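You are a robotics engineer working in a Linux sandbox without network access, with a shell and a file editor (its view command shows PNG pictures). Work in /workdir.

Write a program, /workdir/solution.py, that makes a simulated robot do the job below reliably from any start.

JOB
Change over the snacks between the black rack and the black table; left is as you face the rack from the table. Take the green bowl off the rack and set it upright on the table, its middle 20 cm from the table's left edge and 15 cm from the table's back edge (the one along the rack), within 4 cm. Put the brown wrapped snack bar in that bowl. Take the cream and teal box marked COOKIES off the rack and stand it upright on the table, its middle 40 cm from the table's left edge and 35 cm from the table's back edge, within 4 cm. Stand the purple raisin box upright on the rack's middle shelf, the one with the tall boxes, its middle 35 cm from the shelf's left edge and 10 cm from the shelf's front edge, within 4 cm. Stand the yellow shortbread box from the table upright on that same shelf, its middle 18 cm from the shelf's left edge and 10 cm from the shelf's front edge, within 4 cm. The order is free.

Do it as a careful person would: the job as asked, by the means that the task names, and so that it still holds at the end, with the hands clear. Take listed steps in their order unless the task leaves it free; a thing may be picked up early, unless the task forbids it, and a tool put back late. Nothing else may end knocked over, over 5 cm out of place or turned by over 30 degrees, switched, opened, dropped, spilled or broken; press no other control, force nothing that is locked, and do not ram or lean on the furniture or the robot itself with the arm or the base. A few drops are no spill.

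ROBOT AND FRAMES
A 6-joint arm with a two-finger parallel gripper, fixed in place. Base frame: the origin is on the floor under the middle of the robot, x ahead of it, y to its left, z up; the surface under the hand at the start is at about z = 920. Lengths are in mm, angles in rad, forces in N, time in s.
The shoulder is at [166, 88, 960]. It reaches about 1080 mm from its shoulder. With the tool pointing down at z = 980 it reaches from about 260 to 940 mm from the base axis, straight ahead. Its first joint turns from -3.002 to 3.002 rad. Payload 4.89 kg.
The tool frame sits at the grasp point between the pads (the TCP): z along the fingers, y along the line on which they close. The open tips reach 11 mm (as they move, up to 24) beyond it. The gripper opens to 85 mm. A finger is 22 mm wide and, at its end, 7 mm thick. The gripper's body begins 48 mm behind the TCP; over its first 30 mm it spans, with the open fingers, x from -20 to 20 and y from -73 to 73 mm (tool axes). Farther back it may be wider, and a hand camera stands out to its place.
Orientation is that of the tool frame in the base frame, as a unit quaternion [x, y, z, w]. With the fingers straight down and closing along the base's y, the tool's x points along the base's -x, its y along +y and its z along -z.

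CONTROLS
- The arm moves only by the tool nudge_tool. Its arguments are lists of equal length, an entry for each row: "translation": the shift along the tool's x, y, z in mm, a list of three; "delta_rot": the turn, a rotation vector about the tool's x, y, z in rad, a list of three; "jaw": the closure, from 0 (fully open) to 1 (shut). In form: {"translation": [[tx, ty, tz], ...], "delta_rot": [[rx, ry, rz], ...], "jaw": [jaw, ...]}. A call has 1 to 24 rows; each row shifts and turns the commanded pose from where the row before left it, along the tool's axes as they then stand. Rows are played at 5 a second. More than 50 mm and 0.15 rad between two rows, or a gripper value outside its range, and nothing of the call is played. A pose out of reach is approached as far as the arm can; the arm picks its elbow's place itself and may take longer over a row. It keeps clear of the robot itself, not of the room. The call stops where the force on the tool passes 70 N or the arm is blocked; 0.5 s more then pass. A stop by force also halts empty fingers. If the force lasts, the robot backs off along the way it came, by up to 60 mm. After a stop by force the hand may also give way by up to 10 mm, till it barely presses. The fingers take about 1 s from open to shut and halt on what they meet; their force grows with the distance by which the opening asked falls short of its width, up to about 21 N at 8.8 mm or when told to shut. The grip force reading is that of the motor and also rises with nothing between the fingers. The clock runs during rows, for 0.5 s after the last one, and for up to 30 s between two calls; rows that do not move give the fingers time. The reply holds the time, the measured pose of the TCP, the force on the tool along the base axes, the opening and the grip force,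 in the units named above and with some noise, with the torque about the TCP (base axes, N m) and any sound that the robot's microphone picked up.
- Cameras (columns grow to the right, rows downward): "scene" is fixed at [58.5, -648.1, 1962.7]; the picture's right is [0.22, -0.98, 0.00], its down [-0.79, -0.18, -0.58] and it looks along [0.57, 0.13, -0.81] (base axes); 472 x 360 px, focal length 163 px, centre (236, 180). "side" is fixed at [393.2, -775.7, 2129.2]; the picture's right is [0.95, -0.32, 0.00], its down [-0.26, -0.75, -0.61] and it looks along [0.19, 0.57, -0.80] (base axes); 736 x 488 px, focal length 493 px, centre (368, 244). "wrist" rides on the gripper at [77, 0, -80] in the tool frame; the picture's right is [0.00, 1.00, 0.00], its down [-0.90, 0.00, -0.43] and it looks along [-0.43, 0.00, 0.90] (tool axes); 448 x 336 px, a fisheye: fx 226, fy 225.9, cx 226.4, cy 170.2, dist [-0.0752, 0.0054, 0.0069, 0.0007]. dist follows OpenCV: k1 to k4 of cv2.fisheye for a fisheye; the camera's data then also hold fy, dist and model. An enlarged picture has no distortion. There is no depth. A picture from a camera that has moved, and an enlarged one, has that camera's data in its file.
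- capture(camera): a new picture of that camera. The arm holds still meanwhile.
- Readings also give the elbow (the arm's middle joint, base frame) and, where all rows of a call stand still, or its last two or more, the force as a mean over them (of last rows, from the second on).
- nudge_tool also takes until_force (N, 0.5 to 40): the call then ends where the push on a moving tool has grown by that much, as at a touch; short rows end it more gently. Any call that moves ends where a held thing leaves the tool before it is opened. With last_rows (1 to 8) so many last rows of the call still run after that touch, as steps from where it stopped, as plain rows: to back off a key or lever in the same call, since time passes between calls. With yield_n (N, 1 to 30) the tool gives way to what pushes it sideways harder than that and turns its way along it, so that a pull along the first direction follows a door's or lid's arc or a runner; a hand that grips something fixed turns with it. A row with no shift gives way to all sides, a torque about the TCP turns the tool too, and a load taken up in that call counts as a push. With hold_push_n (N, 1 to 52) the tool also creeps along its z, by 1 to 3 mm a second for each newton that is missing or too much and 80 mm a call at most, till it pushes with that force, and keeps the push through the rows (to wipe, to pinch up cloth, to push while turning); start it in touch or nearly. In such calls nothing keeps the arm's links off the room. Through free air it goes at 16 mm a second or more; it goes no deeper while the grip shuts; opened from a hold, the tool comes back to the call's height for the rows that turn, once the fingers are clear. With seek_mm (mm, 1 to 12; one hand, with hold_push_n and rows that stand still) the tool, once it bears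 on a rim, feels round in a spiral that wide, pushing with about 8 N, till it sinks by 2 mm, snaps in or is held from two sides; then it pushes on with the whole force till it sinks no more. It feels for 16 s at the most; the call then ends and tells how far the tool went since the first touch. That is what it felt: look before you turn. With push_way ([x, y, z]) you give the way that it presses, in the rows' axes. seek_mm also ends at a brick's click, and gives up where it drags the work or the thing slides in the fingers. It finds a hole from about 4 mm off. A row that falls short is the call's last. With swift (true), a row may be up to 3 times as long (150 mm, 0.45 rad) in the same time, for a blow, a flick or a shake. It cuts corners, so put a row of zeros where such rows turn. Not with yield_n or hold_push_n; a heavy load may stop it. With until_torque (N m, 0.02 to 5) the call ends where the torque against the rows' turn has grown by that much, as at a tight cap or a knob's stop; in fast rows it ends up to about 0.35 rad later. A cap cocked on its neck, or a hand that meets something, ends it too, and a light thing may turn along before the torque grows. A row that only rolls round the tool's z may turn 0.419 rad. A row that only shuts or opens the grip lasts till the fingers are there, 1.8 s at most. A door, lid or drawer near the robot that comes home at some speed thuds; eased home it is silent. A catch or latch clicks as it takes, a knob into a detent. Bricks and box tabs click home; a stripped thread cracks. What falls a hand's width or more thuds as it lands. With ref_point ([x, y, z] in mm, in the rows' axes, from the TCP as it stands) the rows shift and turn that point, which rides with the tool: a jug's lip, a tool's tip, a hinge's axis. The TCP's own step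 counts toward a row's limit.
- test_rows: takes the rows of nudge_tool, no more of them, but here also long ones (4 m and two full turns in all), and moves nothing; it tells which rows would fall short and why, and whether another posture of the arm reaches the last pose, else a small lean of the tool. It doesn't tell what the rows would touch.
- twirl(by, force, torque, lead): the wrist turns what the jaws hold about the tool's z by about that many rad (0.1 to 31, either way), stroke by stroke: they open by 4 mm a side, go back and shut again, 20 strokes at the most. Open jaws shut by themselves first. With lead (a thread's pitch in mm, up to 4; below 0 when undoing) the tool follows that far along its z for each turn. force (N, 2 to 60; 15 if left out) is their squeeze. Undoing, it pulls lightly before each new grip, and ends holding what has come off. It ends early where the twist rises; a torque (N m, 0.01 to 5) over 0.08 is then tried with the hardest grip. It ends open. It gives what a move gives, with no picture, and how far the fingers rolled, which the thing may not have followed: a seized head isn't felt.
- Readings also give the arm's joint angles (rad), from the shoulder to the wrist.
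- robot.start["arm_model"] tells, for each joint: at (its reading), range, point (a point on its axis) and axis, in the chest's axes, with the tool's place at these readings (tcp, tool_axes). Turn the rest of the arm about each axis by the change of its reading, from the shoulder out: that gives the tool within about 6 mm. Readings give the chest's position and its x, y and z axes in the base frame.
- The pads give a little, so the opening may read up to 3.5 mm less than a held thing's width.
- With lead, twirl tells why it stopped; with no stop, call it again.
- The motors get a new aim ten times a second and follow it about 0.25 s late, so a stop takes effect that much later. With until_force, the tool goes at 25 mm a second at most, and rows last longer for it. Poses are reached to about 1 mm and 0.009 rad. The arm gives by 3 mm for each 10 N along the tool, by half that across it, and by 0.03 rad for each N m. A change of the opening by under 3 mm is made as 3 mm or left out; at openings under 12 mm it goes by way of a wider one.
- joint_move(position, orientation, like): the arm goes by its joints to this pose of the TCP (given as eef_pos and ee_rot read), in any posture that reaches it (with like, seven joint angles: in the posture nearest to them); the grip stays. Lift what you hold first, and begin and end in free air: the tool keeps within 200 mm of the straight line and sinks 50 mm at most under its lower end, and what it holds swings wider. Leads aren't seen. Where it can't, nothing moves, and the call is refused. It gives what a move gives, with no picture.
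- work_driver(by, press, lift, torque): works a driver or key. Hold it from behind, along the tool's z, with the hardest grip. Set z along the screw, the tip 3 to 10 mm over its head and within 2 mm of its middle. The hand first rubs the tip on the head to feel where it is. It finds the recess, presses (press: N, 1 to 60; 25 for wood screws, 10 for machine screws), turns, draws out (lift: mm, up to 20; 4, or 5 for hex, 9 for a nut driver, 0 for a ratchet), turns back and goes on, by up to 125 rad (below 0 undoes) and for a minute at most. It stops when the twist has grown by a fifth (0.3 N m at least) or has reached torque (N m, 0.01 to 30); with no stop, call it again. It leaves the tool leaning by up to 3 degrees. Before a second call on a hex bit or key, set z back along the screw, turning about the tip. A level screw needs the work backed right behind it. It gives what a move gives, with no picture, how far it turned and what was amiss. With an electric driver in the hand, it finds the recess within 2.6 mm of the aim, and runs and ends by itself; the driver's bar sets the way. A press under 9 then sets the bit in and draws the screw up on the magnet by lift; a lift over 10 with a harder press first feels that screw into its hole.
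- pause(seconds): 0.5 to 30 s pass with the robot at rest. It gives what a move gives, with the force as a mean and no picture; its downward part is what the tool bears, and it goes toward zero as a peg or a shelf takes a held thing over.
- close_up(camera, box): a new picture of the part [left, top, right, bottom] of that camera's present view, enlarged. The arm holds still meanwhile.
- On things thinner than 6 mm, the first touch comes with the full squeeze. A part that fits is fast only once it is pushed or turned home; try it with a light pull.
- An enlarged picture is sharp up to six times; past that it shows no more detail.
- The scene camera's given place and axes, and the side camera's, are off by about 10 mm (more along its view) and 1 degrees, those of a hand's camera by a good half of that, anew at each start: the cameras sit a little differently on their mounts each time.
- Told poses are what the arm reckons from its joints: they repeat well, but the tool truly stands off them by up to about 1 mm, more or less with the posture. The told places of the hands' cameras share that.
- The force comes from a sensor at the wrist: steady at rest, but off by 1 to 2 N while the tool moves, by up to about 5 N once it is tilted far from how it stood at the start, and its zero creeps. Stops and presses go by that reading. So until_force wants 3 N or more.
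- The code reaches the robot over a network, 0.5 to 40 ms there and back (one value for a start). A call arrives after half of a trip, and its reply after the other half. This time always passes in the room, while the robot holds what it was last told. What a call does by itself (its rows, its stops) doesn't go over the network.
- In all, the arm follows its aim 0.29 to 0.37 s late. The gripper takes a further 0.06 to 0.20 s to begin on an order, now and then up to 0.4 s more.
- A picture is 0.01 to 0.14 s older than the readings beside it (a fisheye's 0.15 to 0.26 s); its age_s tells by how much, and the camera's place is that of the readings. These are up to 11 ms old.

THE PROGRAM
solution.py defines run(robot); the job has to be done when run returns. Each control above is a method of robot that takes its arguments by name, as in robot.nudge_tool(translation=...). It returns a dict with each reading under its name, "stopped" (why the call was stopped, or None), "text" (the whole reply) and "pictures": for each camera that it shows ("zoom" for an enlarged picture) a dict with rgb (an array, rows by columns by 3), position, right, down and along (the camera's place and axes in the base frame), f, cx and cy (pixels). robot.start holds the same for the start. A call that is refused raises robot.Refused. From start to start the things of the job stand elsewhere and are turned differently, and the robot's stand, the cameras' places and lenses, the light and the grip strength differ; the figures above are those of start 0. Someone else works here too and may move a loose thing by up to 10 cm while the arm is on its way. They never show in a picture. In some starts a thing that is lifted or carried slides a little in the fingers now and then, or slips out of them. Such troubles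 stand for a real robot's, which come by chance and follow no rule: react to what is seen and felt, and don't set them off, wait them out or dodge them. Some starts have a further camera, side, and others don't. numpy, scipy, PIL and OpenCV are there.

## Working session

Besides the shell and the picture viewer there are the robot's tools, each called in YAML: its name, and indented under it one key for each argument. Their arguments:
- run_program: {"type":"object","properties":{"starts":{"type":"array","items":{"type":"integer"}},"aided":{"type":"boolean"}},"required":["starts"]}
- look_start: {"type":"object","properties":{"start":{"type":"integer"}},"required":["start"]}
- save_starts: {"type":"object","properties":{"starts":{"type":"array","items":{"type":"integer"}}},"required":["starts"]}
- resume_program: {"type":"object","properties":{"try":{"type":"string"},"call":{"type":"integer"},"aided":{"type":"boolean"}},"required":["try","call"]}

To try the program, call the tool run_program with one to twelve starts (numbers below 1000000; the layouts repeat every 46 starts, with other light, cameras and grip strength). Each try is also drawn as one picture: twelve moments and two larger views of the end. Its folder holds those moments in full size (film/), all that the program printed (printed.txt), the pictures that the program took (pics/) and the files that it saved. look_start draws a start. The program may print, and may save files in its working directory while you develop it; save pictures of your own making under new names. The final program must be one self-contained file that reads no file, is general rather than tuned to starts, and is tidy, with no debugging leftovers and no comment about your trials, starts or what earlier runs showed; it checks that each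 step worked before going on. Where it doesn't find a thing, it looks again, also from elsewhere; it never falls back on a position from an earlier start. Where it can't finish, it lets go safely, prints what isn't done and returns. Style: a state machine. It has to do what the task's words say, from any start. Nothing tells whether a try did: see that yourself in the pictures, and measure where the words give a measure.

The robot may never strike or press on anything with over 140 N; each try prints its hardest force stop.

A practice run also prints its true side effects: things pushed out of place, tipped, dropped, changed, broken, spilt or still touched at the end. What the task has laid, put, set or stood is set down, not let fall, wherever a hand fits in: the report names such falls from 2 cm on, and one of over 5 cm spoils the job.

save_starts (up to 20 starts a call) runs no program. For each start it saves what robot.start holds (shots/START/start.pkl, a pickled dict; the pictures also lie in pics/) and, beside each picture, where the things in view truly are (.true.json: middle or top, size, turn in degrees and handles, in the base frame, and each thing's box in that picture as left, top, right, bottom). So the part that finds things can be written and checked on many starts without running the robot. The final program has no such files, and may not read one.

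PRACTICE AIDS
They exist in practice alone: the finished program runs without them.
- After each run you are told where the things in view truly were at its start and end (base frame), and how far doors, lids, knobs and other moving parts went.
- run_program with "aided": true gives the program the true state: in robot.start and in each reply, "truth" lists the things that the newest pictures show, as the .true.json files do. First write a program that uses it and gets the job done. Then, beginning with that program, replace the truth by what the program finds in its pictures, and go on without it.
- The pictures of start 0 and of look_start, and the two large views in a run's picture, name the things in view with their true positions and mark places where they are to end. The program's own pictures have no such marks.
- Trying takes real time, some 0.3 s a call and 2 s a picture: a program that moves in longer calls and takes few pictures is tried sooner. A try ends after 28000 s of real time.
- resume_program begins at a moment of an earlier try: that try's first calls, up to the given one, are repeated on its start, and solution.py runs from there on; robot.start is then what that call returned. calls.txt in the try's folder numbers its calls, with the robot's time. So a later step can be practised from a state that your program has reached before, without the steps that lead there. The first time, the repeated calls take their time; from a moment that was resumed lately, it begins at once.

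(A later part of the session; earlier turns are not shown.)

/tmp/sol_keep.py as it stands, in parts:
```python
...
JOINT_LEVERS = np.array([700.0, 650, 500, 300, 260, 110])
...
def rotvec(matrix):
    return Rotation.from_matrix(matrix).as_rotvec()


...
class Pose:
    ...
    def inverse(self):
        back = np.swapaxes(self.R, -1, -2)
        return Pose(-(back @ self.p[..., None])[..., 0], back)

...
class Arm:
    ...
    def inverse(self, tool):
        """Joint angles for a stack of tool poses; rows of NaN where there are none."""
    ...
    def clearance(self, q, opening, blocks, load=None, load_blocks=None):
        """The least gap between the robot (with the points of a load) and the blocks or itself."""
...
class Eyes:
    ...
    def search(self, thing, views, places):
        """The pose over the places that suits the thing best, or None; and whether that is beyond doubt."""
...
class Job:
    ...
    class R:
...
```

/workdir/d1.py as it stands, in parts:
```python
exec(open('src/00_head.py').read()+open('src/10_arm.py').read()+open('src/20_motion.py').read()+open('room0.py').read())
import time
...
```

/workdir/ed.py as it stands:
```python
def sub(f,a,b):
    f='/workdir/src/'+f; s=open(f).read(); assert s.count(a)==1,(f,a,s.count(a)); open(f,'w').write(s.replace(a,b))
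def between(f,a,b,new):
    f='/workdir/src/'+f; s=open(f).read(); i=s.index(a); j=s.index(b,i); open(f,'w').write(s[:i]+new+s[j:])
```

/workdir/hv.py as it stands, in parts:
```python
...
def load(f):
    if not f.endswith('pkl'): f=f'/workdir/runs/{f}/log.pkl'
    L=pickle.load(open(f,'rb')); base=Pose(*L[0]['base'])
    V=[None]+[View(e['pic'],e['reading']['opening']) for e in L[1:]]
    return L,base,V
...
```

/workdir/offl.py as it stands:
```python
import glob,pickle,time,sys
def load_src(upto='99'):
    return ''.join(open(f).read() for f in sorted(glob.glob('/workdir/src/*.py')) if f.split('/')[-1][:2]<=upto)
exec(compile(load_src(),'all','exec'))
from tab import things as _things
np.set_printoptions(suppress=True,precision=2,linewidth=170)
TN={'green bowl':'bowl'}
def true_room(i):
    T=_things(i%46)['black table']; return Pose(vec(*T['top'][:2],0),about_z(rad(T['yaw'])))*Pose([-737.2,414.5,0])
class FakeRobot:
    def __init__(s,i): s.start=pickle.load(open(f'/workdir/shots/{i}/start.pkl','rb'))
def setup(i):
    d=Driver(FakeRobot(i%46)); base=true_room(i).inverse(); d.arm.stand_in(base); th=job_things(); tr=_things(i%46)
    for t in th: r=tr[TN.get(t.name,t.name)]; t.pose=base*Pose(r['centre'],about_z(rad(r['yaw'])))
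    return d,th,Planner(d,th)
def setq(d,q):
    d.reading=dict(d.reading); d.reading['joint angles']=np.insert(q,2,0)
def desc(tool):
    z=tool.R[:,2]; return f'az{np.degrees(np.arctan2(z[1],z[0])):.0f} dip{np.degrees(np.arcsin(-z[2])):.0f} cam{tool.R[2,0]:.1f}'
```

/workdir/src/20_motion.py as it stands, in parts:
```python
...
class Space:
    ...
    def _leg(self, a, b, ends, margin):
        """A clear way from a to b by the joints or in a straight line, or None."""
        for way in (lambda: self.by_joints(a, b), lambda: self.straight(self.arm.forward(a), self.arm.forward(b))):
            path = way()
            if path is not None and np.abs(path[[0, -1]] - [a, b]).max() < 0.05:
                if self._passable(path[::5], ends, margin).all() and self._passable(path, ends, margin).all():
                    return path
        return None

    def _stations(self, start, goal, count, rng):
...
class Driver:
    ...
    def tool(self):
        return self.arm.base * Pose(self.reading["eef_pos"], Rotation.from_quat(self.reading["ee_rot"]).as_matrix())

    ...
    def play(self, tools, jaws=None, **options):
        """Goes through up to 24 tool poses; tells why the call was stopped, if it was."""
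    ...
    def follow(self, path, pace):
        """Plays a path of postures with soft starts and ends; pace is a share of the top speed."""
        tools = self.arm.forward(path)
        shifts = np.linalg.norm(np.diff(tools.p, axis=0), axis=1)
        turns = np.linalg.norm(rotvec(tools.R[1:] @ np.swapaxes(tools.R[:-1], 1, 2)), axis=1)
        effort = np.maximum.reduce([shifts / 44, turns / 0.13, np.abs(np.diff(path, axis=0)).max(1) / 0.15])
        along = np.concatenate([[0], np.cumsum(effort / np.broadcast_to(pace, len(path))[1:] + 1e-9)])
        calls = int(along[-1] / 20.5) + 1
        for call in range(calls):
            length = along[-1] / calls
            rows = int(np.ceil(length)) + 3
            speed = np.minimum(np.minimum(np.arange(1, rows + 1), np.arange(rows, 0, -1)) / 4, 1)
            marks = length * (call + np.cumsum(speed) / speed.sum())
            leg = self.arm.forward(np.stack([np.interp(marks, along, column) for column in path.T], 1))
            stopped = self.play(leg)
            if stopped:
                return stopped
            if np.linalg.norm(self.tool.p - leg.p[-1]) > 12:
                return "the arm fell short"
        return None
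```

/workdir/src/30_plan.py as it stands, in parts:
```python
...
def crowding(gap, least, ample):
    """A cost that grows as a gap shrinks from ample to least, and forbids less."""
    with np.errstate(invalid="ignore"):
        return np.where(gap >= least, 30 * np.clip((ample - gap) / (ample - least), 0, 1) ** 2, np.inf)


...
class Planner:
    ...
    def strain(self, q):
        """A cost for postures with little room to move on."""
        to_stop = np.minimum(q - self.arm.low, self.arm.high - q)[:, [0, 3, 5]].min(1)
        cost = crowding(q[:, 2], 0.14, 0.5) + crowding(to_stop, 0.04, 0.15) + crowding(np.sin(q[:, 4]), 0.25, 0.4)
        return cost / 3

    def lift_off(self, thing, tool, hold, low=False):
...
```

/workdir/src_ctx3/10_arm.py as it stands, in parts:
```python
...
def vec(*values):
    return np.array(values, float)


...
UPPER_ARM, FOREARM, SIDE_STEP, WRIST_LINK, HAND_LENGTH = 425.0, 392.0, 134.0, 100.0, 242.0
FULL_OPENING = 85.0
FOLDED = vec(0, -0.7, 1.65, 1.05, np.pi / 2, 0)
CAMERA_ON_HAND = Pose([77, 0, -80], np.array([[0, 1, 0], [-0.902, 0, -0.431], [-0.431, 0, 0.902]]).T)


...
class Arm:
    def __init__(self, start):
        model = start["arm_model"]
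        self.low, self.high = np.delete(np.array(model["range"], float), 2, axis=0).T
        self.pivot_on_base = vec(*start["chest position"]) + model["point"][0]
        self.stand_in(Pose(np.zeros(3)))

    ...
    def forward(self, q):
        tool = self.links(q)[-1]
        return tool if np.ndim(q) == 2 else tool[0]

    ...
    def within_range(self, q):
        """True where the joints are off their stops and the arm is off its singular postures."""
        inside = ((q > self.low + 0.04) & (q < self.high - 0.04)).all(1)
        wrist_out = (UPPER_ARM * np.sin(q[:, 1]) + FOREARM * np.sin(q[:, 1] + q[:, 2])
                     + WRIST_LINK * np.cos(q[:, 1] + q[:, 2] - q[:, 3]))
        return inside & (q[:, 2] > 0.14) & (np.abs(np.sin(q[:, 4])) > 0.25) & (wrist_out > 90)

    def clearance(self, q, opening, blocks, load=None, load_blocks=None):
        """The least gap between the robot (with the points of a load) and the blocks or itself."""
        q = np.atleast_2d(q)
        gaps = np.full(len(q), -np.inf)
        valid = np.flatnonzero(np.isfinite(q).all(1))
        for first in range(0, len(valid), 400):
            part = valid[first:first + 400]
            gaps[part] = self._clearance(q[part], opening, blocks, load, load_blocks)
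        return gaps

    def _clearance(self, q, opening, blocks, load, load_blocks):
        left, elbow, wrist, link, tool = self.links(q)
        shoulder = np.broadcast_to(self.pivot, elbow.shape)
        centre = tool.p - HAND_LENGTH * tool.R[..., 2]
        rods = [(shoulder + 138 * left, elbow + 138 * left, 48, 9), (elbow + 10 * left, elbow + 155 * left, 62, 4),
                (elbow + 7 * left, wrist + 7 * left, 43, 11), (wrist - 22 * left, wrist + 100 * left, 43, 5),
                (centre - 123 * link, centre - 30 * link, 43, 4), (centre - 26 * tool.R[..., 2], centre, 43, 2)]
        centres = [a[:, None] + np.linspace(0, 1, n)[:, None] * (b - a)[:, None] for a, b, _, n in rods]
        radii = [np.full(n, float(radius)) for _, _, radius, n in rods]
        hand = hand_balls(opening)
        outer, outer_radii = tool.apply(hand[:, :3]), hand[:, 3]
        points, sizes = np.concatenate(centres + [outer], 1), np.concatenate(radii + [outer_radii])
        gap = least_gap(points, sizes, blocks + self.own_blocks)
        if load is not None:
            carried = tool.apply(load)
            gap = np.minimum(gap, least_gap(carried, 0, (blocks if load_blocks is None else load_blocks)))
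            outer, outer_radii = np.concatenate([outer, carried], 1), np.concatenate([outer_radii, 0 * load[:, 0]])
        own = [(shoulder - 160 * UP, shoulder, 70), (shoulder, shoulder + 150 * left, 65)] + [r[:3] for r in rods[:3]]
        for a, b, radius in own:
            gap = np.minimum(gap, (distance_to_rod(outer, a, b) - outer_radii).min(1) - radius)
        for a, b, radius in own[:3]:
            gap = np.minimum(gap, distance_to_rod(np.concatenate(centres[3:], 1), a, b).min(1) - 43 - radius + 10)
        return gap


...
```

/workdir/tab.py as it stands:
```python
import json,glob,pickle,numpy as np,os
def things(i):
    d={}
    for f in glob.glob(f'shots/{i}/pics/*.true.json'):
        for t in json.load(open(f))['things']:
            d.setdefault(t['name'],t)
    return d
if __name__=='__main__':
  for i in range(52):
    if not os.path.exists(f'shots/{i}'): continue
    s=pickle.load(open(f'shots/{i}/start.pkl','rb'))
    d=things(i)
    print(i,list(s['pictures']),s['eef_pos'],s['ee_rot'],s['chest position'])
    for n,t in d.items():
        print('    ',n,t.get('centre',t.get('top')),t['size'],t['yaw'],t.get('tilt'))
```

```bash
cd /workdir; cat >> s1.py <<'E'
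print()
for r in sorted(rows,key=lambda r:-r[0]):
    if r[2][4]<2.33 and r[2][2]<2.72 and r[0]>10: print(r)
E
python s1.py | sed -n '/^$/,$p'; cat p1.py p1b.sh; cut -c1-250 p1a.txt | head -8
```

```text
(np.float64(43.32555861713995), 'fore-mast', array([ 0.38, -0.84,  2.07,  1.96,  2.28, -1.7 ]))
(np.float64(35.76658873275069), 'elbow-mast', array([-1.59,  0.55,  2.22,  0.73,  1.15,  0.43]))
(np.float64(35.63168428813175), 'fing-upper', array([-1.32,  0.56,  2.17,  0.73,  1.8 ,  0.11]))
(np.float64(32.23654303319613), 'fing-sh', array([-0.8 ,  0.1 ,  2.54,  1.64,  1.55,  1.05]))
(np.float64(31.64999721292736), 'fing-upper', array([-0.68,  0.4 ,  2.14,  0.57,  1.76, -2.02]))
(np.float64(30.73462019741075), 'fore-mast', array([ 0.45, -0.94,  2.43,  1.8 ,  2.08,  0.12]))
(np.float64(30.460839042457906), 'fore-mast', array([ 0.45, -0.79,  2.16,  2.02,  2.05, -2.  ]))
(np.float64(25.889819232861328), 'fing-sh', array([0.47, 0.38, 2.18, 0.6 , 1.8 , 1.14]))
(np.float64(25.442912666332063), 'fore-mast', array([ 0.47, -0.7 ,  2.49,  1.43,  0.57,  2.07]))
(np.float64(25.307333241592573), 'fore-mast', array([ 0.47, -0.71,  2.33,  1.58,  0.97,  2.16]))
(np.float64(24.65982091217265), 'fing-sh', array([-1.39, -0.5 ,  2.61,  1.63,  1.3 ,  0.6 ]))
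(np.float64(23.48955859933666), 'w3-sh', array([-0.75,  0.33,  2.58, -0.22,  0.48,  2.62]))
(np.float64(21.736938339283142), 'fing-base', array([-0.45, -0.44,  2.64,  1.67,  2.24, -2.07]))
(np.float64(21.488113585635872), 'fing-fore', array([-1.2 , -0.22,  0.62,  0.2 ,  1.99,  0.84]))
(np.float64(20.75886742563523), 'elbow-head', array([-1.58,  0.21,  2.14,  0.51,  1.33,  2.14]))
(np.float64(20.61826244111498), 'fing-sh', array([-1.57, -0.46,  2.5 ,  1.54,  1.48,  1.38]))
(np.float64(20.461536974837315), 'w1-head', array([-1.3 , -0.34,  1.32,  1.14,  1.81, -1.27]))
(np.float64(19.926881799857924), 'fing-base', array([-1.3 , -0.21,  2.25,  0.68,  2.03,  1.96]))
(np.float64(19.499868525302915), 'plug-upper', array([-1.4 ,  0.49,  2.44,  0.13,  0.95,  0.63]))
(np.float64(18.611262908977125), 'fing-sh', array([-0.98,  0.12,  2.2 ,  0.74,  1.69,  0.79]))
(np.float64(18.266969317386767), 'elbow-mast', array([ 0.49, -0.62,  1.82,  2.31,  2.24, -0.17]))
(np.float64(17.99615364721764), 'fing-upper', array([0.62, 0.42, 2.16, 0.54, 1.45, 1.83]))
(np.float64(17.257083401386694), 'w1-head', array([-1.33, -0.31,  1.29,  1.42,  1.15, -1.55]))
(np.float64(16.91995569717045), 'fing-upper', array([0.07, 0.08, 2.23, 0.75, 1.29, 0.27]))
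(np.float64(16.39757400777266), 'fing-sh', array([-1.11,  0.11,  2.22,  0.77,  1.57, -0.41]))
(np.float64(16.008842952628754), 'elbow-mast', array([ 0.5 , -0.62,  1.73,  1.72,  1.77, -0.65]))
(np.float64(14.766075975724064), 'fing-base', array([ 0.24, -0.66,  2.27,  0.63,  2.14,  0.67]))
(np.float64(13.348222855147839), 'fing-upper', array([ 0.52,  0.11,  2.31,  0.55,  1.14, -0.69]))
(np.float64(11.200035976565658), 'w1-head', array([-1.38, -0.29,  1.34,  0.86,  2.18, -1.04]))
(np.float64(10.446143174339454), 'fing-base', array([ 0.02, -0.15,  2.49,  1.46,  2.05, -1.83]))
(np.float64(10.297158385611695), 'fing-sh', array([-0.77,  0.11,  2.44,  1.04,  1.03, -2.49]))
(np.float64(10.05041826789629), 'fing-sh', array([-1.23,  0.01,  2.33,  0.84,  1.09, -0.47]))
from offl import *
for i in eval(sys.argv[1]):
    d,th,pl=setup(i); q=FOLDED.copy(); q[0]=max(-d.arm.base.yaw-.2,-1.3); setq(d,q); s=f'{i}:'; t0=time.time()
    todo=list(th); n=0
    while todo and n<9:
        n+=1; done=False
        for t in todo:
            if t.name=='snack bar' and th[0] in todo: continue
            t1=time.time(); p=pl.transfer(t,*pl.goal_poses(t)); tag=''
            if p is None and t.name!='snack bar':
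                p=pl.transfer(t,*pl.parking_poses(t)); tag='PARK'
            if p is None and t.name=='cookie box':
                p=pl.transfer(t,*pl.parking_poses(t),pinch=True); tag='PINCH'
            if p is None: s+=f' [{t.name[:5]} NO]'; continue
            sk=np.degrees(wrap(np.arctan2(p.grip.tool.R[1,1],p.grip.tool.R[0,1])-t.pose.yaw-np.pi/2,np.pi))
            s+=f" [{t.name[:3]}{tag} {p.grip.cost:.0f}+{p.place.cost:.0f}"+(f' sk{sk:.0f}' if 'bowl' not in t.name else '')+f' d{np.degrees(np.arcsin(-p.grip.tool.R[2,2])):.0f} ' +(f' h{p.place.above.p[2]-p.place.tool.p[2]:.0f}' if p.place.pose.p[2]>1200 else '')+(f' D{t.pose.p[2]+t.size[2]/2-p.grip.tool.p[2]:.0f}' if 'box' in t.name else '')+f' {time.time()-t1:.0f}s]'
            t.pose=p.place.pose; setq(d,d.arm.inverse(p.place.after)[0])
            if not tag: todo.remove(t)
            done=True; break
        if not done: s+=' STUCK'; break
    print(s,f'{time.time()-t0:.0f}s',flush=True)
python p1.py 'range(0,46,2)' > p1a.txt & python p1.py 'range(1,46,2)' > p1b.txt; wait
0: [gre 0+14 d62  1s] [coo 27+5 sk0 d27  D50 4s] [sho 27+7 sk8 d30  h52 D40 2s] [rai 6+6 sk0 d21  h52 D50 1s] [sna 0+6 sk0 d90  0s] 8s
2: [gre 5+15 d62  1s] [coo 27+7 sk0 d27  D50 1s] [sho 34+61 sk-16 d50  h26 D12 1s] [rai 3+6 sk0 d15  h52 D50 1s] [sna 0+6 sk0 d90  0s] 5s
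4: [gre 23+15 d45  1s] [cooPINCH 63+24 sk-48 d12  h10 D62 0s] [coo 24+9 sk0 d15  D50 1s] [sho 37+7 sk0 d30  h52 D20 10s] [rai 12+7 sk8 d27  h52 D40 1s] [sna 19+8 sk10 d65  0s] 14s
6: [gre 28+15 d42  1s] [coo 24+6 sk0 d15  D50 1s] [sho 27+6 sk-8 d30  h52 D40 1s] [rai 7+7 sk-0 d27  h52 D40 2s] [sna 0+6 sk0 d90  1s] 5s
8: [gre 0+14 d62  1s] [coo 27+5 sk0 d27  D40 1s] [sho 27+24 sk0 d45  h26 D12 1s] [rai 6+6 sk0 d24  h52 D40 1s] [sna 0+8 sk0 d90  0s] 4s
10: [gre 28+15 d42  1s] [cooki NO] [sho 24+6 sk0 d30  h52 D40 1s] [cooki NO] [rai 6+7 sk0 d24  h52 D50 1s] [cooki NO] [sna 23+5 sk0 d90  0s] [cooki NO] STUCK 3s
12: [gre 23+15 d45  1s] [cooPINCH 34+24 sk-28 d18  h10 D79 0s] [coo 24+7 sk0 d15  D50 1s] [sho 35+25 sk-8 d45  h26 D12 1s] [rai 6+5 sk0 d21  h52 D50 1s] [sna 4+10 sk0 d75  0s] 4s
14: [gre 14+15 d52  1s] [coo 27+4 sk0 d27  D50 1s] [sho 24+7 sk0 d30  h52 D40 1s] [rai 6+7 sk0 d30  h52 D50 1s] [sna 0+8 sk0 d90  0s] 4s
```

```bash
cd /workdir; for s in 151 154 167; do grep -E "snack|ask|took" runs/032_start$s/notes.txt | tail -16 | cut -c1-170; echo; done; grep -h -A4 "PLAN snack" runs/032_start{1[0-4]*,150,157,16[2],17*,18*}/notes.txt | grep -E "PLAN|ask" | cut -c1-90 | head -40
```

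```text
[269]    ask 39.1 41.6 10.9
[269] took 41.6 10.9 give 0.29
[337]    ask 38.3 38.4 0.1
[339]    ask 30.1 33.6 15.8
[339] took 33.6 15.8 give 0.29
[409]   search 34 snack bar 2 merit 2.08 [485. -30. 930.] yaw -4 tilt 0 err [0.1 1.9 0.3]
[409] PLAN snack bar az6 dip75 cam-0.3 cost14 lowFalse to [ 189. -156.  964.]
[415]   follow 35 snack bar same err [0.1 1.9 0.3]
[421]    ask 38.2 38.4 0.6
[422]    ask 30.8 31.2 0.2
[444]   search 37 snack bar 2 merit 2.20 [415. -52. 930.] yaw 8 tilt 0 err [1.  1.5 0.2]
[457] PLAN snack bar az8 dip90 cam-0.0 cost0 lowFalse to [ 188. -157.  964.]
[468]   follow 40 snack bar same err [1.  1.5 0.2]
[473]    ask 38.2 38.4 0.0
[475]    ask 30.8 33.6 6.6
[475] took 33.6 6.6 give 0.29

[351]    ask 29.5 33.1 17.2
[351] took 33.1 17.2 give 0.33
[471]   search 36 snack bar 2 merit 2.16 [ 425. -177.  930.] yaw 32 tilt 0 err [ 0.4  0.8 -0.2]
[471] PLAN snack bar az32 dip90 cam-0.0 cost0 lowFalse to [ 185. -154.  964.]
[478]   follow 37 snack bar same err [ 0.4  0.8 -0.2]
[483]    ask 38.2 38.0 0.0
[485]    ask 30.4 30.0 0.0
[509]   search 39 snack bar 2 merit 2.22 [ 405. -113.  930.] yaw 32 tilt 0 err [ 0.5  2.2 -0.4]
[565] PLAN snack bar az32 dip90 cam-0.0 cost0 lowFalse to [ 187. -153.  964.]
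[576]   follow 44 snack bar same err [ 0.5  2.2 -0.4]
[582]    ask 38.2 38.0 0.1
[583]    ask 30.4 33.5 11.6
[583] took 33.5 11.6 give 0.33
[649]    ask 47.3 47.2 0.0
[651]    ask 38.5 40.8 12.7
[651] took 40.8 12.7 give 0.33

[359]    ask 38.3 38.5 0.1
[361]    ask 28.2 33.1 18.3
[363]    ask 40.6 40.7 0.1
[365]    ask 30.5 33.8 10.9
[365] took 33.8 10.9 give 0.43
[432]   search 34 snack bar 2 merit 2.17 [446. -91. 930.] yaw 27 tilt 0 err [-0.3  1.  -0.5]
[432] PLAN snack bar az27 dip90 cam-0.0 cost0 lowFalse to [ 192. -151.  964.]
[438]   follow 35 snack bar same err [-0.3  1.  -0.5]
[444]    ask 38.2 38.2 0.0
[446]    ask 29.4 29.9 0.0
[468]   search 37 snack bar 2 merit 2.11 [ 436. -180.  930.] yaw 33 tilt 0 err [-0.6  0.7 -0.2]
[480] PLAN snack bar az33 dip90 cam-0.0 cost0 lowFalse to [ 192. -151.  964.]
[488]   follow 40 snack bar same err [-0.6  0.7 -0.2]
[493]    ask 38.2 38.2 0.1
[495]    ask 29.4 33.5 11.4
[495] took 33.5 11.4 give 0.43

[411] PLAN snack bar az81 dip90 cam-0.0 cost0 lowFalse to [ 196. -153.  964.]
[424]    ask 38.2 38.3 0.1
[425]    ask 30.6 33.6 9.5
[429] PLAN snack bar az122 dip90 cam-0.0 cost0 lowFalse to [ 195. -154.  964.]
[444]    ask 38.2 38.2 0.0
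[446]    ask 29.0 33.5 10.8
[468] PLAN snack bar az23 dip75 cam-0.3 cost4 lowFalse to [ 192. -147.  964.]
[479]    ask 38.2 38.1 0.0
[481]    ask 30.5 33.5 12.4
[420] PLAN snack bar az3 dip90 cam-0.0 cost0 lowFalse to [ 192. -148.  964.]
[434]    ask 38.2 38.1 0.0
[436]    ask 31.1 33.6 8.2
[462] PLAN snack bar az9 dip75 cam-0.3 cost4 lowFalse to [ 187. -151.  964.]
[475]    ask 38.2 38.1 0.0
[477]    ask 30.7 33.6 10.3
[423] PLAN snack bar az17 dip55 cam0.6 cost31 lowFalse to [ 195. -146.  964.]
[443]    ask 38.2 38.2 0.0
[444]    ask 30.1 33.9 10.8
[412] PLAN snack bar az1 dip90 cam-0.0 cost0 lowFalse to [ 191. -148.  964.]
[424]    ask 38.2 38.5 0.0
[425]    ask 30.9 33.7 7.3
[418] PLAN snack bar az87 dip90 cam-0.0 cost0 lowFalse to [ 192. -155.  964.]
[432]    ask 38.2 38.4 0.2
[433]    ask 30.4 33.6 10.7
```

```bash
cd /workdir; cp -r src src_ctx4; python - <<'E'
from ed import *
sub('10_arm.py','''        self.pivot_on_base = vec(*start["chest position"]) + model["point"][0]
''','''        self.high[[2, 4]] = MOST_ELBOW_BEND, MOST_WRIST_BEND
        self.pivot_on_base = vec(*start["chest position"]) + model["point"][0]
        self.stuck_at = []
''')
sub('10_arm.py','''FULL_OPENING = 85.0
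''','''FULL_OPENING = 85.0
# Bent any further, the arm comes too near itself.
MOST_ELBOW_BEND, MOST_WRIST_BEND = 2.75, 2.38
''')
sub('10_arm.py','''            gaps[part] = self._clearance(q[part], opening, blocks, load, load_blocks)
        return gaps
''','''            gaps[part] = self._clearance(q[part], opening, blocks, load, load_blocks)
        for posture in self.stuck_at:
            gaps = np.fmin(gaps, 0.1 * np.abs((q - posture) * JOINT_LEVERS).sum(1) - 10)
        return gaps
''')
sub('10_arm.py','''(elbow + 10 * left, elbow + 155 * left, 62, 4),''','''(elbow + 14 * left, elbow + 210 * left, 66, 5),''')
sub('10_arm.py','''(centre - 26 * tool.R[..., 2], centre, 43, 2)]''','''(centre - 26 * tool.R[..., 2], centre, 43, 2),
                (shoulder + 150 * left, shoulder + 180 * left, 60, 2)]''')
sub('10_arm.py','''np.concatenate(centres[3:], 1)''','''np.concatenate(centres[3:6], 1)''')
sub('30_plan.py','''        to_stop = np.minimum(q - self.arm.low, self.arm.high - q)[:, [0, 3, 5]].min(1)
        cost = crowding(q[:, 2], 0.14, 0.5) + crowding(to_stop, 0.04, 0.15) + crowding(np.sin(q[:, 4]), 0.25, 0.4)
        return cost / 3
''','''        to_stop = np.minimum(q - self.arm.low, self.arm.high - q).min(1)
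        cost = crowding(q[:, 2], 0.14, 0.5) + crowding(to_stop, 0.04, 0.15) + crowding(np.sin(q[:, 4]), 0.25, 0.4)
        return cost / 3 + 40 * np.maximum(-0.5 - q[:, 1], 0) + 40 * np.maximum(q[:, 2] - 2.4, 0)
''')
between('20_motion.py','''            leg = self.arm.forward(np.stack(''','''        return None
''' ,'''            leg = np.stack([np.interp(marks, along, column) for column in path.T], 1)
            stopped = self.play(self.arm.forward(leg))
            if not stopped and np.abs((self.joints - leg[-1]) * JOINT_LEVERS).sum() > 200:
                stopped = "the arm fell short"
            if stopped:
                return stopped
''')
E
sed -n '/def follow/,$p' src/20_motion.py; python - <<'E'
import pickle
s=pickle.load(open('/workdir/shots/0/start.pkl','rb')); print(s['arm_model']['range'])
E
```

```text
    def follow(self, path, pace):
        """Plays a path of postures with soft starts and ends; pace is a share of the top speed."""
        tools = self.arm.forward(path)
        shifts = np.linalg.norm(np.diff(tools.p, axis=0), axis=1)
        turns = np.linalg.norm(rotvec(tools.R[1:] @ np.swapaxes(tools.R[:-1], 1, 2)), axis=1)
        effort = np.maximum.reduce([shifts / 44, turns / 0.13, np.abs(np.diff(path, axis=0)).max(1) / 0.15])
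        along = np.concatenate([[0], np.cumsum(effort / np.broadcast_to(pace, len(path))[1:] + 1e-9)])
        calls = int(along[-1] / 20.5) + 1
        for call in range(calls):
            length = along[-1] / calls
            rows = int(np.ceil(length)) + 3
            speed = np.minimum(np.minimum(np.arange(1, rows + 1), np.arange(rows, 0, -1)) / 4, 1)
            marks = length * (call + np.cumsum(speed) / speed.sum())
            leg = np.stack([np.interp(marks, along, column) for column in path.T], 1)
            stopped = self.play(self.arm.forward(leg))
            if not stopped and np.abs((self.joints - leg[-1]) * JOINT_LEVERS).sum() > 200:
                stopped = "the arm fell short"
            if stopped:
                return stopped
        return None
[[-2.96706, 2.96706], [-1.65806, 1.95477], [0.0, 0.0], [0.03491, 2.86234], [-1.15192, 4.76475], [-2.96706, 2.96706], [-3.05433, 3.05433]]
```

```bash
cd /workdir; cat runs/*/printed.txt | grep -o -E "stopped (in|after|at)[^[]*" | sed -E 's/[0-9.]+/N/g' | cut -c1-150 | sort | uniq -c | sort -rn | head -20
```

```text
     17 stopped in row N: the held thing left the tool; the commanded pose is now the measured one 
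     13 stopped in row N: the arm was blocked (upper arm on something outside); the commanded pose is now the measured one
      8 stopped in row N: the arm was blocked (upper arm on somethi 
      6 stopped in row N: the held thing left the tool; the commande 
      4 stopped in row N: the held thing left the tool; the command 
      4 stopped in row N: the held thing left th
      3 stopped in row N: the held thing left the tool; the commanded pose is now the measured one
      3 stopped in row N: the force on the tool changed by as much as was asked; the commanded pose now lies on the row's line, as far along as the tool got 
      3 stopped in row N: the arm was blocked (hand on something out 
      2 stopped in row N: the arm was blocked (hand on something outside); the commanded pose is now the measured one
      2 stopped in row N: th None  | N N N 
      1 stopped in row N: the arm was blocked; the commanded pose is now the measured one
      1 stopped in row N: the arm was blocked; the commanded pose is 
```

```bash
cd /workdir; python - <<'E'
s=open('src/20_motion.py').read()
s=s[:s.index("            leg = np.stack([np.interp(marks")]+'''            leg = self.arm.forward(np.stack([np.interp(marks, along, column) for column in path.T], 1))
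            stopped = self.play(leg) or self.short_of(leg[-1])
            if stopped:
                if "held thing" not in stopped:
                    self.note_stuck(path)
                return stopped
        return None

    def short_of(self, tool):
        error = self.tool.inverse() * tool
        return "the arm fell short" if np.linalg.norm(error.p) > 12 or np.linalg.norm(rotvec(error.R)) > 0.07 else None

    def note_stuck(self, path):
        """Marks the posture just ahead on a path, so that later plans keep away from it."""
        away = np.abs((path - self.joints) * JOINT_LEVERS).sum(1)
        here = np.argmin(away)
        self.arm.stuck_at.append(path[here + np.argmin(np.abs(away[here:] - 100))])
'''
open('src/20_motion.py','w').write(s)
E
cp p1a.txt p1a_old.txt; cp p1b.txt p1b_old.txt; time sh p1b.sh; sort -n p1a.txt p1b.txt | sed -E 's/ +[0-9]+s\]/]/g' | cut -c1-230
```

```text
0: [gre 0+14 d62] [coo 38+9 sk16 d27  D50] [sho 25+25 sk0 d45  h26 D12] [rai 6+6 sk0 d21  h52 D50] [sna 0+6 sk0 d90] 7s
1: [gre 28+15 d42] [cooPINCH 45+26 sk-38 d20  h10 D79] [coo 24+9 sk0 d12  D50] [sho 27+6 sk8 d30  h52 D40] [raiPARK 11+28 sk0 d65  D30] [rai 8+6 sk8 d27  h52 D40] [sna 0+6 sk0 d90] 25s
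2: [gre 5+15 d62] [coo 27+8 sk0 d27  D50] [sho 34+61 sk-16 d50  h26 D12] [rai 3+6 sk0 d15  h52 D50] [sna 0+6 sk0 d90] 4s
3: [gre 5+15 d62] [coo 24+7 sk0 d15  D50] [sho 24+6 sk0 d30  h52 D40] [rai 3+7 sk0 d15  h52 D50] [sna 0+6 sk0 d90] 4s
4: [gre 23+15 d45] [cooPINCH 63+24 sk-48 d12  h10 D62] [coo 24+9 sk0 d15  D50] [sho 45+5 sk-16 d40  h52 D20] [raiPARK 11+21 sk0 d65  D30] [rai 16+6 sk0 d27  h52 D40] [sna 19+8 sk10 d65] 24s
6: [gre 28+15 d42] [coo 24+6 sk0 d15  D50] [sho 35+6 sk-16 d27  h52 D40] [raiPARK 11+15 sk0 d65  D30] [rai 6+9 sk0 d27  h52 D40] [sna 0+6 sk0 d90] 21sTraceback (most recent call last):
  File "/workdir/p1.py", line 9, in <module>
    t1=time.time(); p=pl.transfer(t,*pl.goal_poses(t)); tag=''
                      ~~~~~~~~~~~^^^^^^^^^^^^^^^^^^^^^
  File "all", line 921, in transfer
  File "all", line 904, in carry_route
  File "all", line 561, in route
  File "all", line 510, in _leg
  File "all", line 509, in <lambda>
  File "all", line 487, in by_joints
ValueError: cannot convert float NaN to integer
Traceback (most recent call last):
  File "/workdir/p1.py", line 9, in <module>
    t1=time.time(); p=pl.transfer(t,*pl.goal_poses(t)); tag=''
                      ~~~~~~~~~~~^^^^^^^^^^^^^^^^^^^^^
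  File "all", line 921, in transfer
  File "all", line 904, in carry_route
  File "all", line 561, in route
  File "all", line 510, in _leg
  File "all", line 509, in <lambda>
  File "all", line 487, in by_joints
ValueError: cannot convert float NaN to integer

real	0m56.693s
user	1m25.220s
sys	0m1.082s
```

```bash
cd /workdir; python - <<'E'
from ed import *
sub('30_plan.py','40 * np.maximum(-0.5 - q[:, 1], 0) + 40 * np.maximum(q[:, 2] - 2.4, 0)','40 * np.fmax(-0.5 - q[:, 1], 0) + 40 * np.fmax(q[:, 2] - 2.4, 0)')
E
time sh p1b.sh; cat > cmp.py <<'E'
import re
def rd(*fs): return {int(l.split(':')[0]):re.sub(r' +\d+s\]',']',l.strip()) for f in fs for l in open(f)}
a,b=rd('p1a_old.txt','p1b_old.txt'),rd('p1a.txt','p1b.txt')
for i in range(46):
    A,B=re.findall(r'\[.*?\]',a[i]),re.findall(r'\[.*?\]',b[i])
    c=lambda L: sum(int(x)+int(y) for s in L for x,y in re.findall(r' (\d+)\+(\d+)',s))
    if abs(c(A)-c(B))>6 or len(A)!=len(B): print(i,[x for x in A if x not in B],'\n   ->',[x for x in B if x not in A],b[i].split()[-1])
E
python cmp.py
```

```text
0 ['[coo 27+5 sk0 d27  D50]', '[sho 27+7 sk8 d30  h52 D40]'] 
   -> ['[coo 38+9 sk16 d27  D50]', '[sho 25+25 sk0 d45  h26 D12]'] 6s
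1 ['[coo 24+9 sk0 d15  D50]', '[rai 29+21 sk0 d30  h26 D20]'] 
   -> ['[coo 24+9 sk0 d12  D50]', '[raiPARK 11+28 sk0 d65  D30]', '[rai 8+6 sk8 d27  h52 D40]'] 26s
4 ['[sho 37+7 sk0 d30  h52 D20]', '[rai 12+7 sk8 d27  h52 D40]'] 
   -> ['[sho 45+5 sk-16 d40  h52 D20]', '[raiPARK 11+21 sk0 d65  D30]', '[rai 16+6 sk0 d27  h52 D40]'] 24s
6 ['[sho 27+6 sk-8 d30  h52 D40]', '[rai 7+7 sk-0 d27  h52 D40]'] 
   -> ['[sho 35+6 sk-16 d27  h52 D40]', '[raiPARK 11+15 sk0 d65  D30]', '[rai 6+9 sk0 d27  h52 D40]'] 20s
7 ['[sho 39+6 sk-8 d40  h52 D20]', '[rai 6+6 sk0 d24  h52 D40]'] 
   -> ['[sho 25+25 sk0 d45  h26 D12]', '[rai 10+8 sk8 d24  h52 D50]'] 4s
9 ['[coo 54+4 sk24 d27  D50]', '[sho 34+7 sk-16 d30  h52 D40]', '[rai 29+7 sk24 d27  h52 D40]', '[sna 0+8 sk0 d90]'] 
   -> ['[coo 61+9 sk24 d27  D50]', '[sho 34+8 sk-16 d30  h52 D40]', '[rai 24+50 sk8 d40  h26 D20]', '[sna 25+8 sk-20 d75]'] 12s
11 ['[coo 27+4 sk0 d27  D40]', '[sho 35+6 sk0 d40  h52 D20]'] 
   -> ['[coo 28+7 sk0 d30  D40]', '[sho 30+25 sk8 d45  h26 D12]'] 3s
12 ['[sho 35+25 sk-8 d45  h26 D12]', '[rai 6+5 sk0 d21  h52 D50]'] 
   -> ['[sho 36+25 sk0 d45  h26 D12]', '[rai 8+12 sk8 d30  h40 D40]'] 3s
14 ['[coo 27+4 sk0 d27  D50]', '[sho 24+7 sk0 d30  h52 D40]', '[rai 6+7 sk0 d30  h52 D50]'] 
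   -> ['[coo 27+9 sk0 d27  D50]', '[sho 27+7 sk8 d30  h52 D40]', '[rai 36+8 sk24 d27  h52 D40]'] 4s
16 ['[shoPARK 17+20 sk0 d65  D20]', '[sho 35+7 sk0 d40  h52 D20]', '[rai 9+7 sk8 d27  h52 D40]'] 
   -> ['[sho 47+6 sk-24 d30  h52 D40]', '[rai 16+12 sk16 d30  h40 D40]'] 4s
20 ['[rai 27+35 sk-8 d35  h26 D20]'] 
   -> ['[rai 49+34 sk-16 d35  h26 D20]'] 4s
21 ['[rai 16+6 sk16 d24  h52 D40]'] 
   -> ['[raiPARK 11+13 sk0 d65  D30]', '[rai 9+9 sk-8 d27  h52 D40]'] 22s
25 ['[coo 27+4 sk0 d27  D50]'] 
   -> ['[coo 30+9 sk8 d27  D50]'] 4s
27 ['[rai 10+7 sk8 d27  h52 D40]'] 
   -> ['[raiPARK 11+17 sk0 d65  D30]', '[rai 6+7 sk0 d24  h52 D40]'] 32s
28 ['[rai 6+9 sk0 d27  h52 D40]'] 
   -> ['[rai 17+15 sk-8 d30  h40 D40]'] 3s
31 ['[rai 6+6 sk0 d24  h52 D50]'] 
   -> ['[rai 21+8 sk0 d27  h52 D40]'] 4s
33 ['[rai 6+7 sk0 d24  h52 D50]'] 
   -> ['[rai 15+6 sk-8 d24  h52 D40]'] 4s
34 ['[rai 3+7 sk0 d15  h52 D50]'] 
   -> ['[rai 14+7 sk-8 d15  h52 D50]'] 3s
37 ['[coo 53+9 sk24 d27  D50]', '[sho 27+60 sk-8 d50  h26 D12]', '[rai 6+7 sk0 d27  h52 D40]'] 
   -> ['[cooki NO]', '[sho 58+24 sk-24 d45  h26 D12]', '[cooPINCH 82+22 sk52 d33  h10 D62]', '[coo 24+7 sk0 d15  D50]', '[rai 12+12 sk8 d30  h40 D40]'] 12s
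40 ['[coo 27+5 sk0 d27  D40]', '[sho 38+6 sk16 d21  h52 D40]', '[rai 28+18 sk16 d30  h40 D30]'] 
   -> ['[coo 27+7 sk8 d15  D50]', '[sho 27+7 sk8 d30  h52 D40]', '[rai 23+50 sk8 d40  h26 D20]'] 10s
42 ['[coo 24+7 sk0 d15  D50]', '[rai 8+6 sk8 d24  h52 D50]'] 
   -> ['[coo 24+8 sk0 d15  D50]', '[rai 19+12 sk-16 d30  h40 D40]'] 5s
44 ['[sho 24+7 sk0 d30  h52 D40]', '[rai 6+7 sk0 d24  h52 D40]'] 
   -> ['[sho 27+6 sk-8 d30  h52 D40]', '[rai 17+9 sk8 d27  h52 D40]'] 4s
45 ['[rai 23+7 sk16 d12  h52 D50]'] 
   -> ['[rai 47+6 sk24 d18  h52 D30]'] 3s
real	2m52.197s
user	5m0.187s
sys	0m3.758s
```

```bash
cd /workdir; cat > p4.py <<'E'
import sys,offl
from offl import *
src=load_src()
V={'all':[], 'q5':[('2.75, 2.38','2.75, 2.9')],'q3':[('2.75, 2.38','2.86, 2.38')],'elbow':[('elbow + 210 * left, 66','elbow + 155 * left, 62')],'sh':[('shoulder + 180 * left, 60','shoulder + 150 * left, 40')],'strain':[('40 * np.fmax(-0.5','0 * np.fmax(-0.5'),('40 * np.fmax(q[:, 2]','0 * np.fmax(q[:, 2]')]}
for v in sys.argv[2].split(','):
    s=src
    for a,b in V[v]: assert a in s; s=s.replace(a,b)
    exec(s,vars(offl)); print('==',v,flush=True)
    G=dict(vars(offl)); exec(open('p1.py').read().replace('from offl import *',''),G)
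E
(python p4.py '[0,6,14,27,37,45]' q5,q3,strain > o1.txt &  python p4.py '[0,6,14,27,37,45]' elbow,sh > o2.txt; wait); cat o1.txt o2.txt | sed -E 's/ +[0-9]+s\]/]/g; s/\[(gre|sna)[^]]*\] //g'
```

```text
== q5
0: [coo 29+5 sk0 d27  D50] [sho 27+7 sk8 d30  h52 D40] [rai 6+6 sk0 d21  h52 D50] 6s
6: [coo 24+6 sk0 d15  D50] [sho 35+6 sk-16 d27  h52 D40] [rai 7+7 sk-0 d27  h52 D40] 3s
14: [coo 27+4 sk0 d27  D50] [sho 24+7 sk0 d30  h52 D40] [rai 20+17 sk0 d30  h40 D30] 6s
27: [cooki NO] [sho 24+7 sk0 d30  h52 D40] [cooPINCH 83+25 sk-52 d12  h10 D62] [coo 24+7 sk0 d15  D50] [rai 10+7 sk8 d27  h52 D40] 14s
37: [coo 53+9 sk24 d27  D50] [sho 27+60 sk-8 d50  h26 D12] [rai 7+7 sk0 d27  h52 D40] 11s
45: [coo 24+7 sk0 d15  D50] [sho 24+7 sk0 d30  h52 D40] [rai 20+17 sk0 d30  h40 D30] 4s
== q3
0: [coo 38+9 sk16 d27  D50] [sho 25+25 sk0 d45  h26 D12] [rai 6+6 sk0 d21  h52 D50] 8s
6: [coo 24+6 sk0 d15  D50] [sho 35+6 sk-16 d27  h52 D40] [raiPARK 11+15 sk0 d65  D30] [rai 6+9 sk0 d27  h52 D40] 20s
14: [coo 27+9 sk0 d27  D50] [sho 27+7 sk8 d30  h52 D40] [rai 36+8 sk24 d27  h52 D40] 4s
27: [cooki NO] [sho 24+7 sk0 d30  h52 D40] [cooPINCH 83+25 sk-52 d12  h10 D62] [coo 24+7 sk0 d15  D50] [raiPARK 11+17 sk0 d65  D30] [rai 6+7 sk0 d24  h52 D40] 33s
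37: [cooki NO] [sho 58+24 sk-24 d45  h26 D12] [cooPINCH 82+22 sk52 d33  h10 D62] [coo 24+7 sk0 d15  D50] [rai 12+12 sk8 d30  h40 D40] 13s
45: [coo 24+7 sk0 d15  D50] [sho 24+7 sk0 d30  h52 D40] [rai 47+6 sk24 d18  h52 D30] 3s
== strain
0: [coo 38+9 sk16 d27  D50] [sho 25+25 sk0 d45  h26 D12] [rai 6+6 sk0 d21  h52 D50] 6s
6: [coo 24+6 sk0 d15  D50] [sho 35+6 sk-16 d27  h52 D40] [raiPARK 6+16 sk0 d30  D40] [rai 6+9 sk0 d27  h52 D40] 22s
14: [coo 27+9 sk0 d27  D50] [sho 27+7 sk8 d30  h52 D40] [rai 36+8 sk24 d27  h52 D40] 5s
27: [cooki NO] [sho 24+7 sk0 d30  h52 D40] [cooPINCH 83+25 sk-52 d12  h10 D62] [coo 24+7 sk0 d15  D50] [raiPARK 11+17 sk0 d65  D30] [rai 6+7 sk0 d24  h52 D40] 33s
37: [cooki NO] [sho 58+24 sk-24 d45  h26 D12] [cooPINCH 82+22 sk52 d33  h10 D62] [coo 24+7 sk0 d15  D50] [rai 8+12 sk8 d30  h40 D40] 13s
45: [coo 24+7 sk0 d15  D50] [sho 24+7 sk0 d30  h52 D40] [rai 47+6 sk24 d18  h52 D30] 3s
== elbow
0: [coo 38+9 sk16 d27  D50] [sho 25+25 sk0 d45  h26 D12] [rai 4+7 sk0 d15  h52 D50] 6s
6: [coo 24+6 sk0 d15  D50] [sho 27+6 sk-8 d30  h52 D40] [raiPARK 11+15 sk0 d65  D30] [rai 6+9 sk0 d27  h52 D40] 20s
14: [coo 27+9 sk0 d27  D50] [sho 27+7 sk8 d30  h52 D40] [rai 36+8 sk24 d27  h52 D40] 4s
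27: [cooki NO] [sho 24+7 sk0 d30  h52 D40] [cooPINCH 83+25 sk-52 d12  h10 D62] [coo 24+7 sk0 d15  D50] [raiPARK 11+17 sk0 d65  D30] [rai 6+7 sk0 d24  h52 D40] 31s
37: [cooki NO] [sho 58+24 sk-24 d45  h26 D12] [cooPINCH 82+22 sk52 d33  h10 D62] [coo 24+7 sk0 d15  D50] [rai 12+12 sk8 d30  h40 D40] 12s
45: [coo 24+7 sk0 d15  D50] [sho 24+7 sk0 d30  h52 D40] [rai 42+5 sk24 d21  h52 D40] 9s
== sh
0: [coo 38+9 sk16 d27  D50] [sho 25+25 sk0 d45  h26 D12] [rai 6+6 sk0 d21  h52 D50] 6s
6: [coo 24+6 sk0 d15  D50] [sho 35+6 sk-16 d27  h52 D40] [raiPARK 11+15 sk0 d65  D30] [rai 6+9 sk0 d27  h52 D40] 21s
14: [coo 27+9 sk0 d27  D50] [sho 27+7 sk8 d30  h52 D40] [rai 6+7 sk0 d30  h52 D50] 8s
27: [cooki NO] [sho 24+7 sk0 d30  h52 D40] [cooPINCH 83+25 sk-52 d12  h10 D62] [coo 24+7 sk0 d15  D50] [raiPARK 11+17 sk0 d65  D30] [rai 6+7 sk0 d24  h52 D40] 33s
37: [cooki NO] [sho 58+24 sk-24 d45  h26 D12] [cooPINCH 82+22 sk52 d33  h10 D62] [coo 24+7 sk0 d15  D50] [rai 12+12 sk8 d30  h40 D40] 13s
45: [coo 24+7 sk0 d15  D50] [sho 24+7 sk0 d30  h52 D40] [rai 47+6 sk24 d18  h52 D30] 3s
```

```bash
cd /workdir; cat >> s1.py <<'E'
print('=====')
ok=np.concatenate([p[:(int(m[1]) if (m:=re.search(r'\(row (\d+): ([^;]*)',t)) else 25)] for p,t in D])
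B=np.array([r[2] for r in rows if r[1] in('fing-w1','fing-fore','cam-w1','cam-fore','flange-fore','plug-fore') and r[2][4]>2.1])
for lo in np.arange(0,3.1,0.2):
    m=(np.abs(ok[:,5])>=lo)&(np.abs(ok[:,5])<lo+.2); b=B[(np.abs(B[:,5])>=lo)&(np.abs(B[:,5])<lo+.2)]
    print('%.1f'%lo,np.sort(ok[m,4])[-4:],'bad',np.sort(b[:,4]),arm.clearance(b[np.argsort(b[:,4])],85,[]).round())
E
python s1.py | sed -n '/=====/,$p'
```

```text
=====
0.0 [2.59 2.62 2.63 2.63] bad [2.26 2.68] [-7.  2.]
0.2 [2.74 2.77 2.8  2.82] bad [] []
0.4 [2.75 2.75 2.79 2.81] bad [2.25] [-13.]
0.6 [2.69 2.69 2.71 2.75] bad [2.35 2.56] [-30.  19.]
0.8 [2.57 2.57 2.6  2.65] bad [2.29 2.33 2.48 2.51 2.52 2.54 2.55 2.58 2.62 2.66 2.71] [ -7.  -5. -12.   0.  21.  19.  18.   9.  13.  11.   8.]
1.0 [2.68 2.72 2.73 2.74] bad [2.52 2.52 2.53 2.53 2.62] [22. 23. 21. 23. 12.]
1.2 [2.63 2.79 2.79 2.85] bad [2.4  2.57 2.59 2.6 ] [45. 23. 17. 24.]
1.4 [2.59 2.59 2.59 2.63] bad [2.38] [-6.]
1.6 [2.56 2.57 2.58 2.64] bad [2.26 2.29 2.52 2.55 2.63 2.69] [-15.  -5.   3.   6.  22.  14.]
1.8 [2.62 2.63 2.64 2.64] bad [2.28 2.37 2.42 2.48 2.69] [-7. 41.  2. 28.  7.]
2.0 [2.7  2.72 2.73 2.75] bad [2.13 2.15 2.2  2.22 2.65] [-9.  8. -9. -1. 10.]
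2.2 [2.68 2.7  2.78 2.83] bad [2.12 2.36 2.59 2.6  2.81] [-9. 37. 16. 14.  7.]
2.4 [2.67 2.7  2.74 2.79] bad [2.52 2.63] [11. 12.]
2.6 [2.61 2.63 2.65 2.66] bad [2.66] [10.]
2.8 [2.44 2.47 2.55 2.58] bad [] []
3.0 [] bad [] []
```

```bash
cd /workdir; python - <<'E'
from ed import *
sub('10_arm.py','''        self.high[[2, 4]] = MOST_ELBOW_BEND, MOST_WRIST_BEND
''','')
sub('10_arm.py','''# Bent any further, the arm comes too near itself.
MOST_ELBOW_BEND, MOST_WRIST_BEND = 2.75, 2.38
''','')
sub('10_arm.py','''        """True where the joints are off their stops and the arm is off its singular postures."""''','''        """True where the joints are off their stops and the arm is neither singular nor folded on to itself."""''')
sub('10_arm.py','''        return inside & (q[:, 2] > 0.14)''','''        folded = (q[:, 2] > 2.72) | ((q[:, 4] > 2.47) & (np.abs(np.sin(q[:, 5])) > 0.6))
        return inside & ~folded & (q[:, 2] > 0.14)''')
E
time sh p1b.sh; python cmp.py
```

```text
0 ['[coo 27+5 sk0 d27  D50]'] 
   -> ['[cooPARK 30+20 sk8 d24  h52 D50]', '[coo 24+7 sk0 d15  D50]'] 25s
4 ['[sho 37+7 sk0 d30  h52 D20]', '[rai 12+7 sk8 d27  h52 D40]'] 
   -> ['[sho 25+26 sk0 d45  h26 D12]', '[raiPARK 11+21 sk0 d65  D30]', '[rai 16+6 sk0 d27  h52 D40]'] 28s
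6 ['[sho 27+6 sk-8 d30  h52 D40]', '[rai 7+7 sk-0 d27  h52 D40]'] 
   -> ['[sho 35+6 sk-16 d27  h52 D40]', '[raiPARK 11+15 sk0 d65  D30]', '[rai 6+9 sk0 d27  h52 D40]'] 23s
7 ['[rai 6+6 sk0 d24  h52 D40]'] 
   -> ['[raiPARK 9+17 sk8 d30  D40]', '[rai 6+9 sk0 d27  h52 D40]'] 28s
9 ['[coo 54+4 sk24 d27  D50]', '[sho 34+7 sk-16 d30  h52 D40]', '[rai 29+7 sk24 d27  h52 D40]', '[sna 0+8 sk0 d90]'] 
   -> ['[coo 61+9 sk24 d27  D50]', '[sho 34+8 sk-16 d30  h52 D40]', '[rai 23+50 sk8 d40  h26 D20]', '[sna 25+8 sk-20 d75]'] 21s
14 ['[coo 27+4 sk0 d27  D50]', '[rai 6+7 sk0 d30  h52 D50]'] 
   -> ['[cooPARK 27+15 sk0 d27  h52 D50]', '[coo 24+8 sk0 d15  D50]', '[rai 36+8 sk24 d27  h52 D40]'] 30s
16 ['[shoPARK 17+20 sk0 d65  D20]', '[sho 35+7 sk0 d40  h52 D20]', '[rai 9+7 sk8 d27  h52 D40]'] 
   -> ['[sho 47+6 sk-24 d30  h52 D40]', '[rai 8+12 sk8 d30  h40 D40]'] 4s
20 ['[rai 27+35 sk-8 d35  h26 D20]'] 
   -> ['[rai 43+34 sk-16 d35  h26 D20]'] 4s
21 ['[rai 16+6 sk16 d24  h52 D40]'] 
   -> ['[raiPARK 11+13 sk0 d65  D30]', '[rai 9+9 sk-8 d27  h52 D40]'] 24s
27 ['[rai 10+7 sk8 d27  h52 D40]'] 
   -> ['[raiPARK 11+17 sk0 d65  D30]', '[rai 6+7 sk0 d24  h52 D40]'] 32s
28 ['[rai 6+9 sk0 d27  h52 D40]'] 
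   -> ['[rai 24+7 sk-16 d24  h52 D40]'] 3s
31 ['[rai 6+6 sk0 d24  h52 D50]'] 
   -> ['[rai 17+6 sk-8 d24  h52 D50]'] 4s
33 ['[rai 6+7 sk0 d24  h52 D50]'] 
   -> ['[rai 13+9 sk0 d27  h52 D40]'] 4s
34 ['[rai 3+7 sk0 d15  h52 D50]'] 
   -> ['[rai 14+7 sk-8 d15  h52 D50]'] 3s
42 ['[coo 24+7 sk0 d15  D50]', '[rai 8+6 sk8 d24  h52 D50]'] 
   -> ['[coo 24+8 sk0 d15  D50]', '[rai 18+6 sk8 d24  h52 D50]'] 5s
44 ['[sho 24+7 sk0 d30  h52 D40]', '[rai 6+7 sk0 d24  h52 D40]'] 
   -> ['[sho 27+6 sk-8 d30  h52 D40]', '[rai 17+9 sk8 d27  h52 D40]'] 4s
45 ['[rai 23+7 sk16 d12  h52 D50]'] 
   -> ['[rai 47+6 sk24 d18  h52 D30]'] 6s
real	3m30.031s
user	6m36.479s
sys	0m4.252s
```

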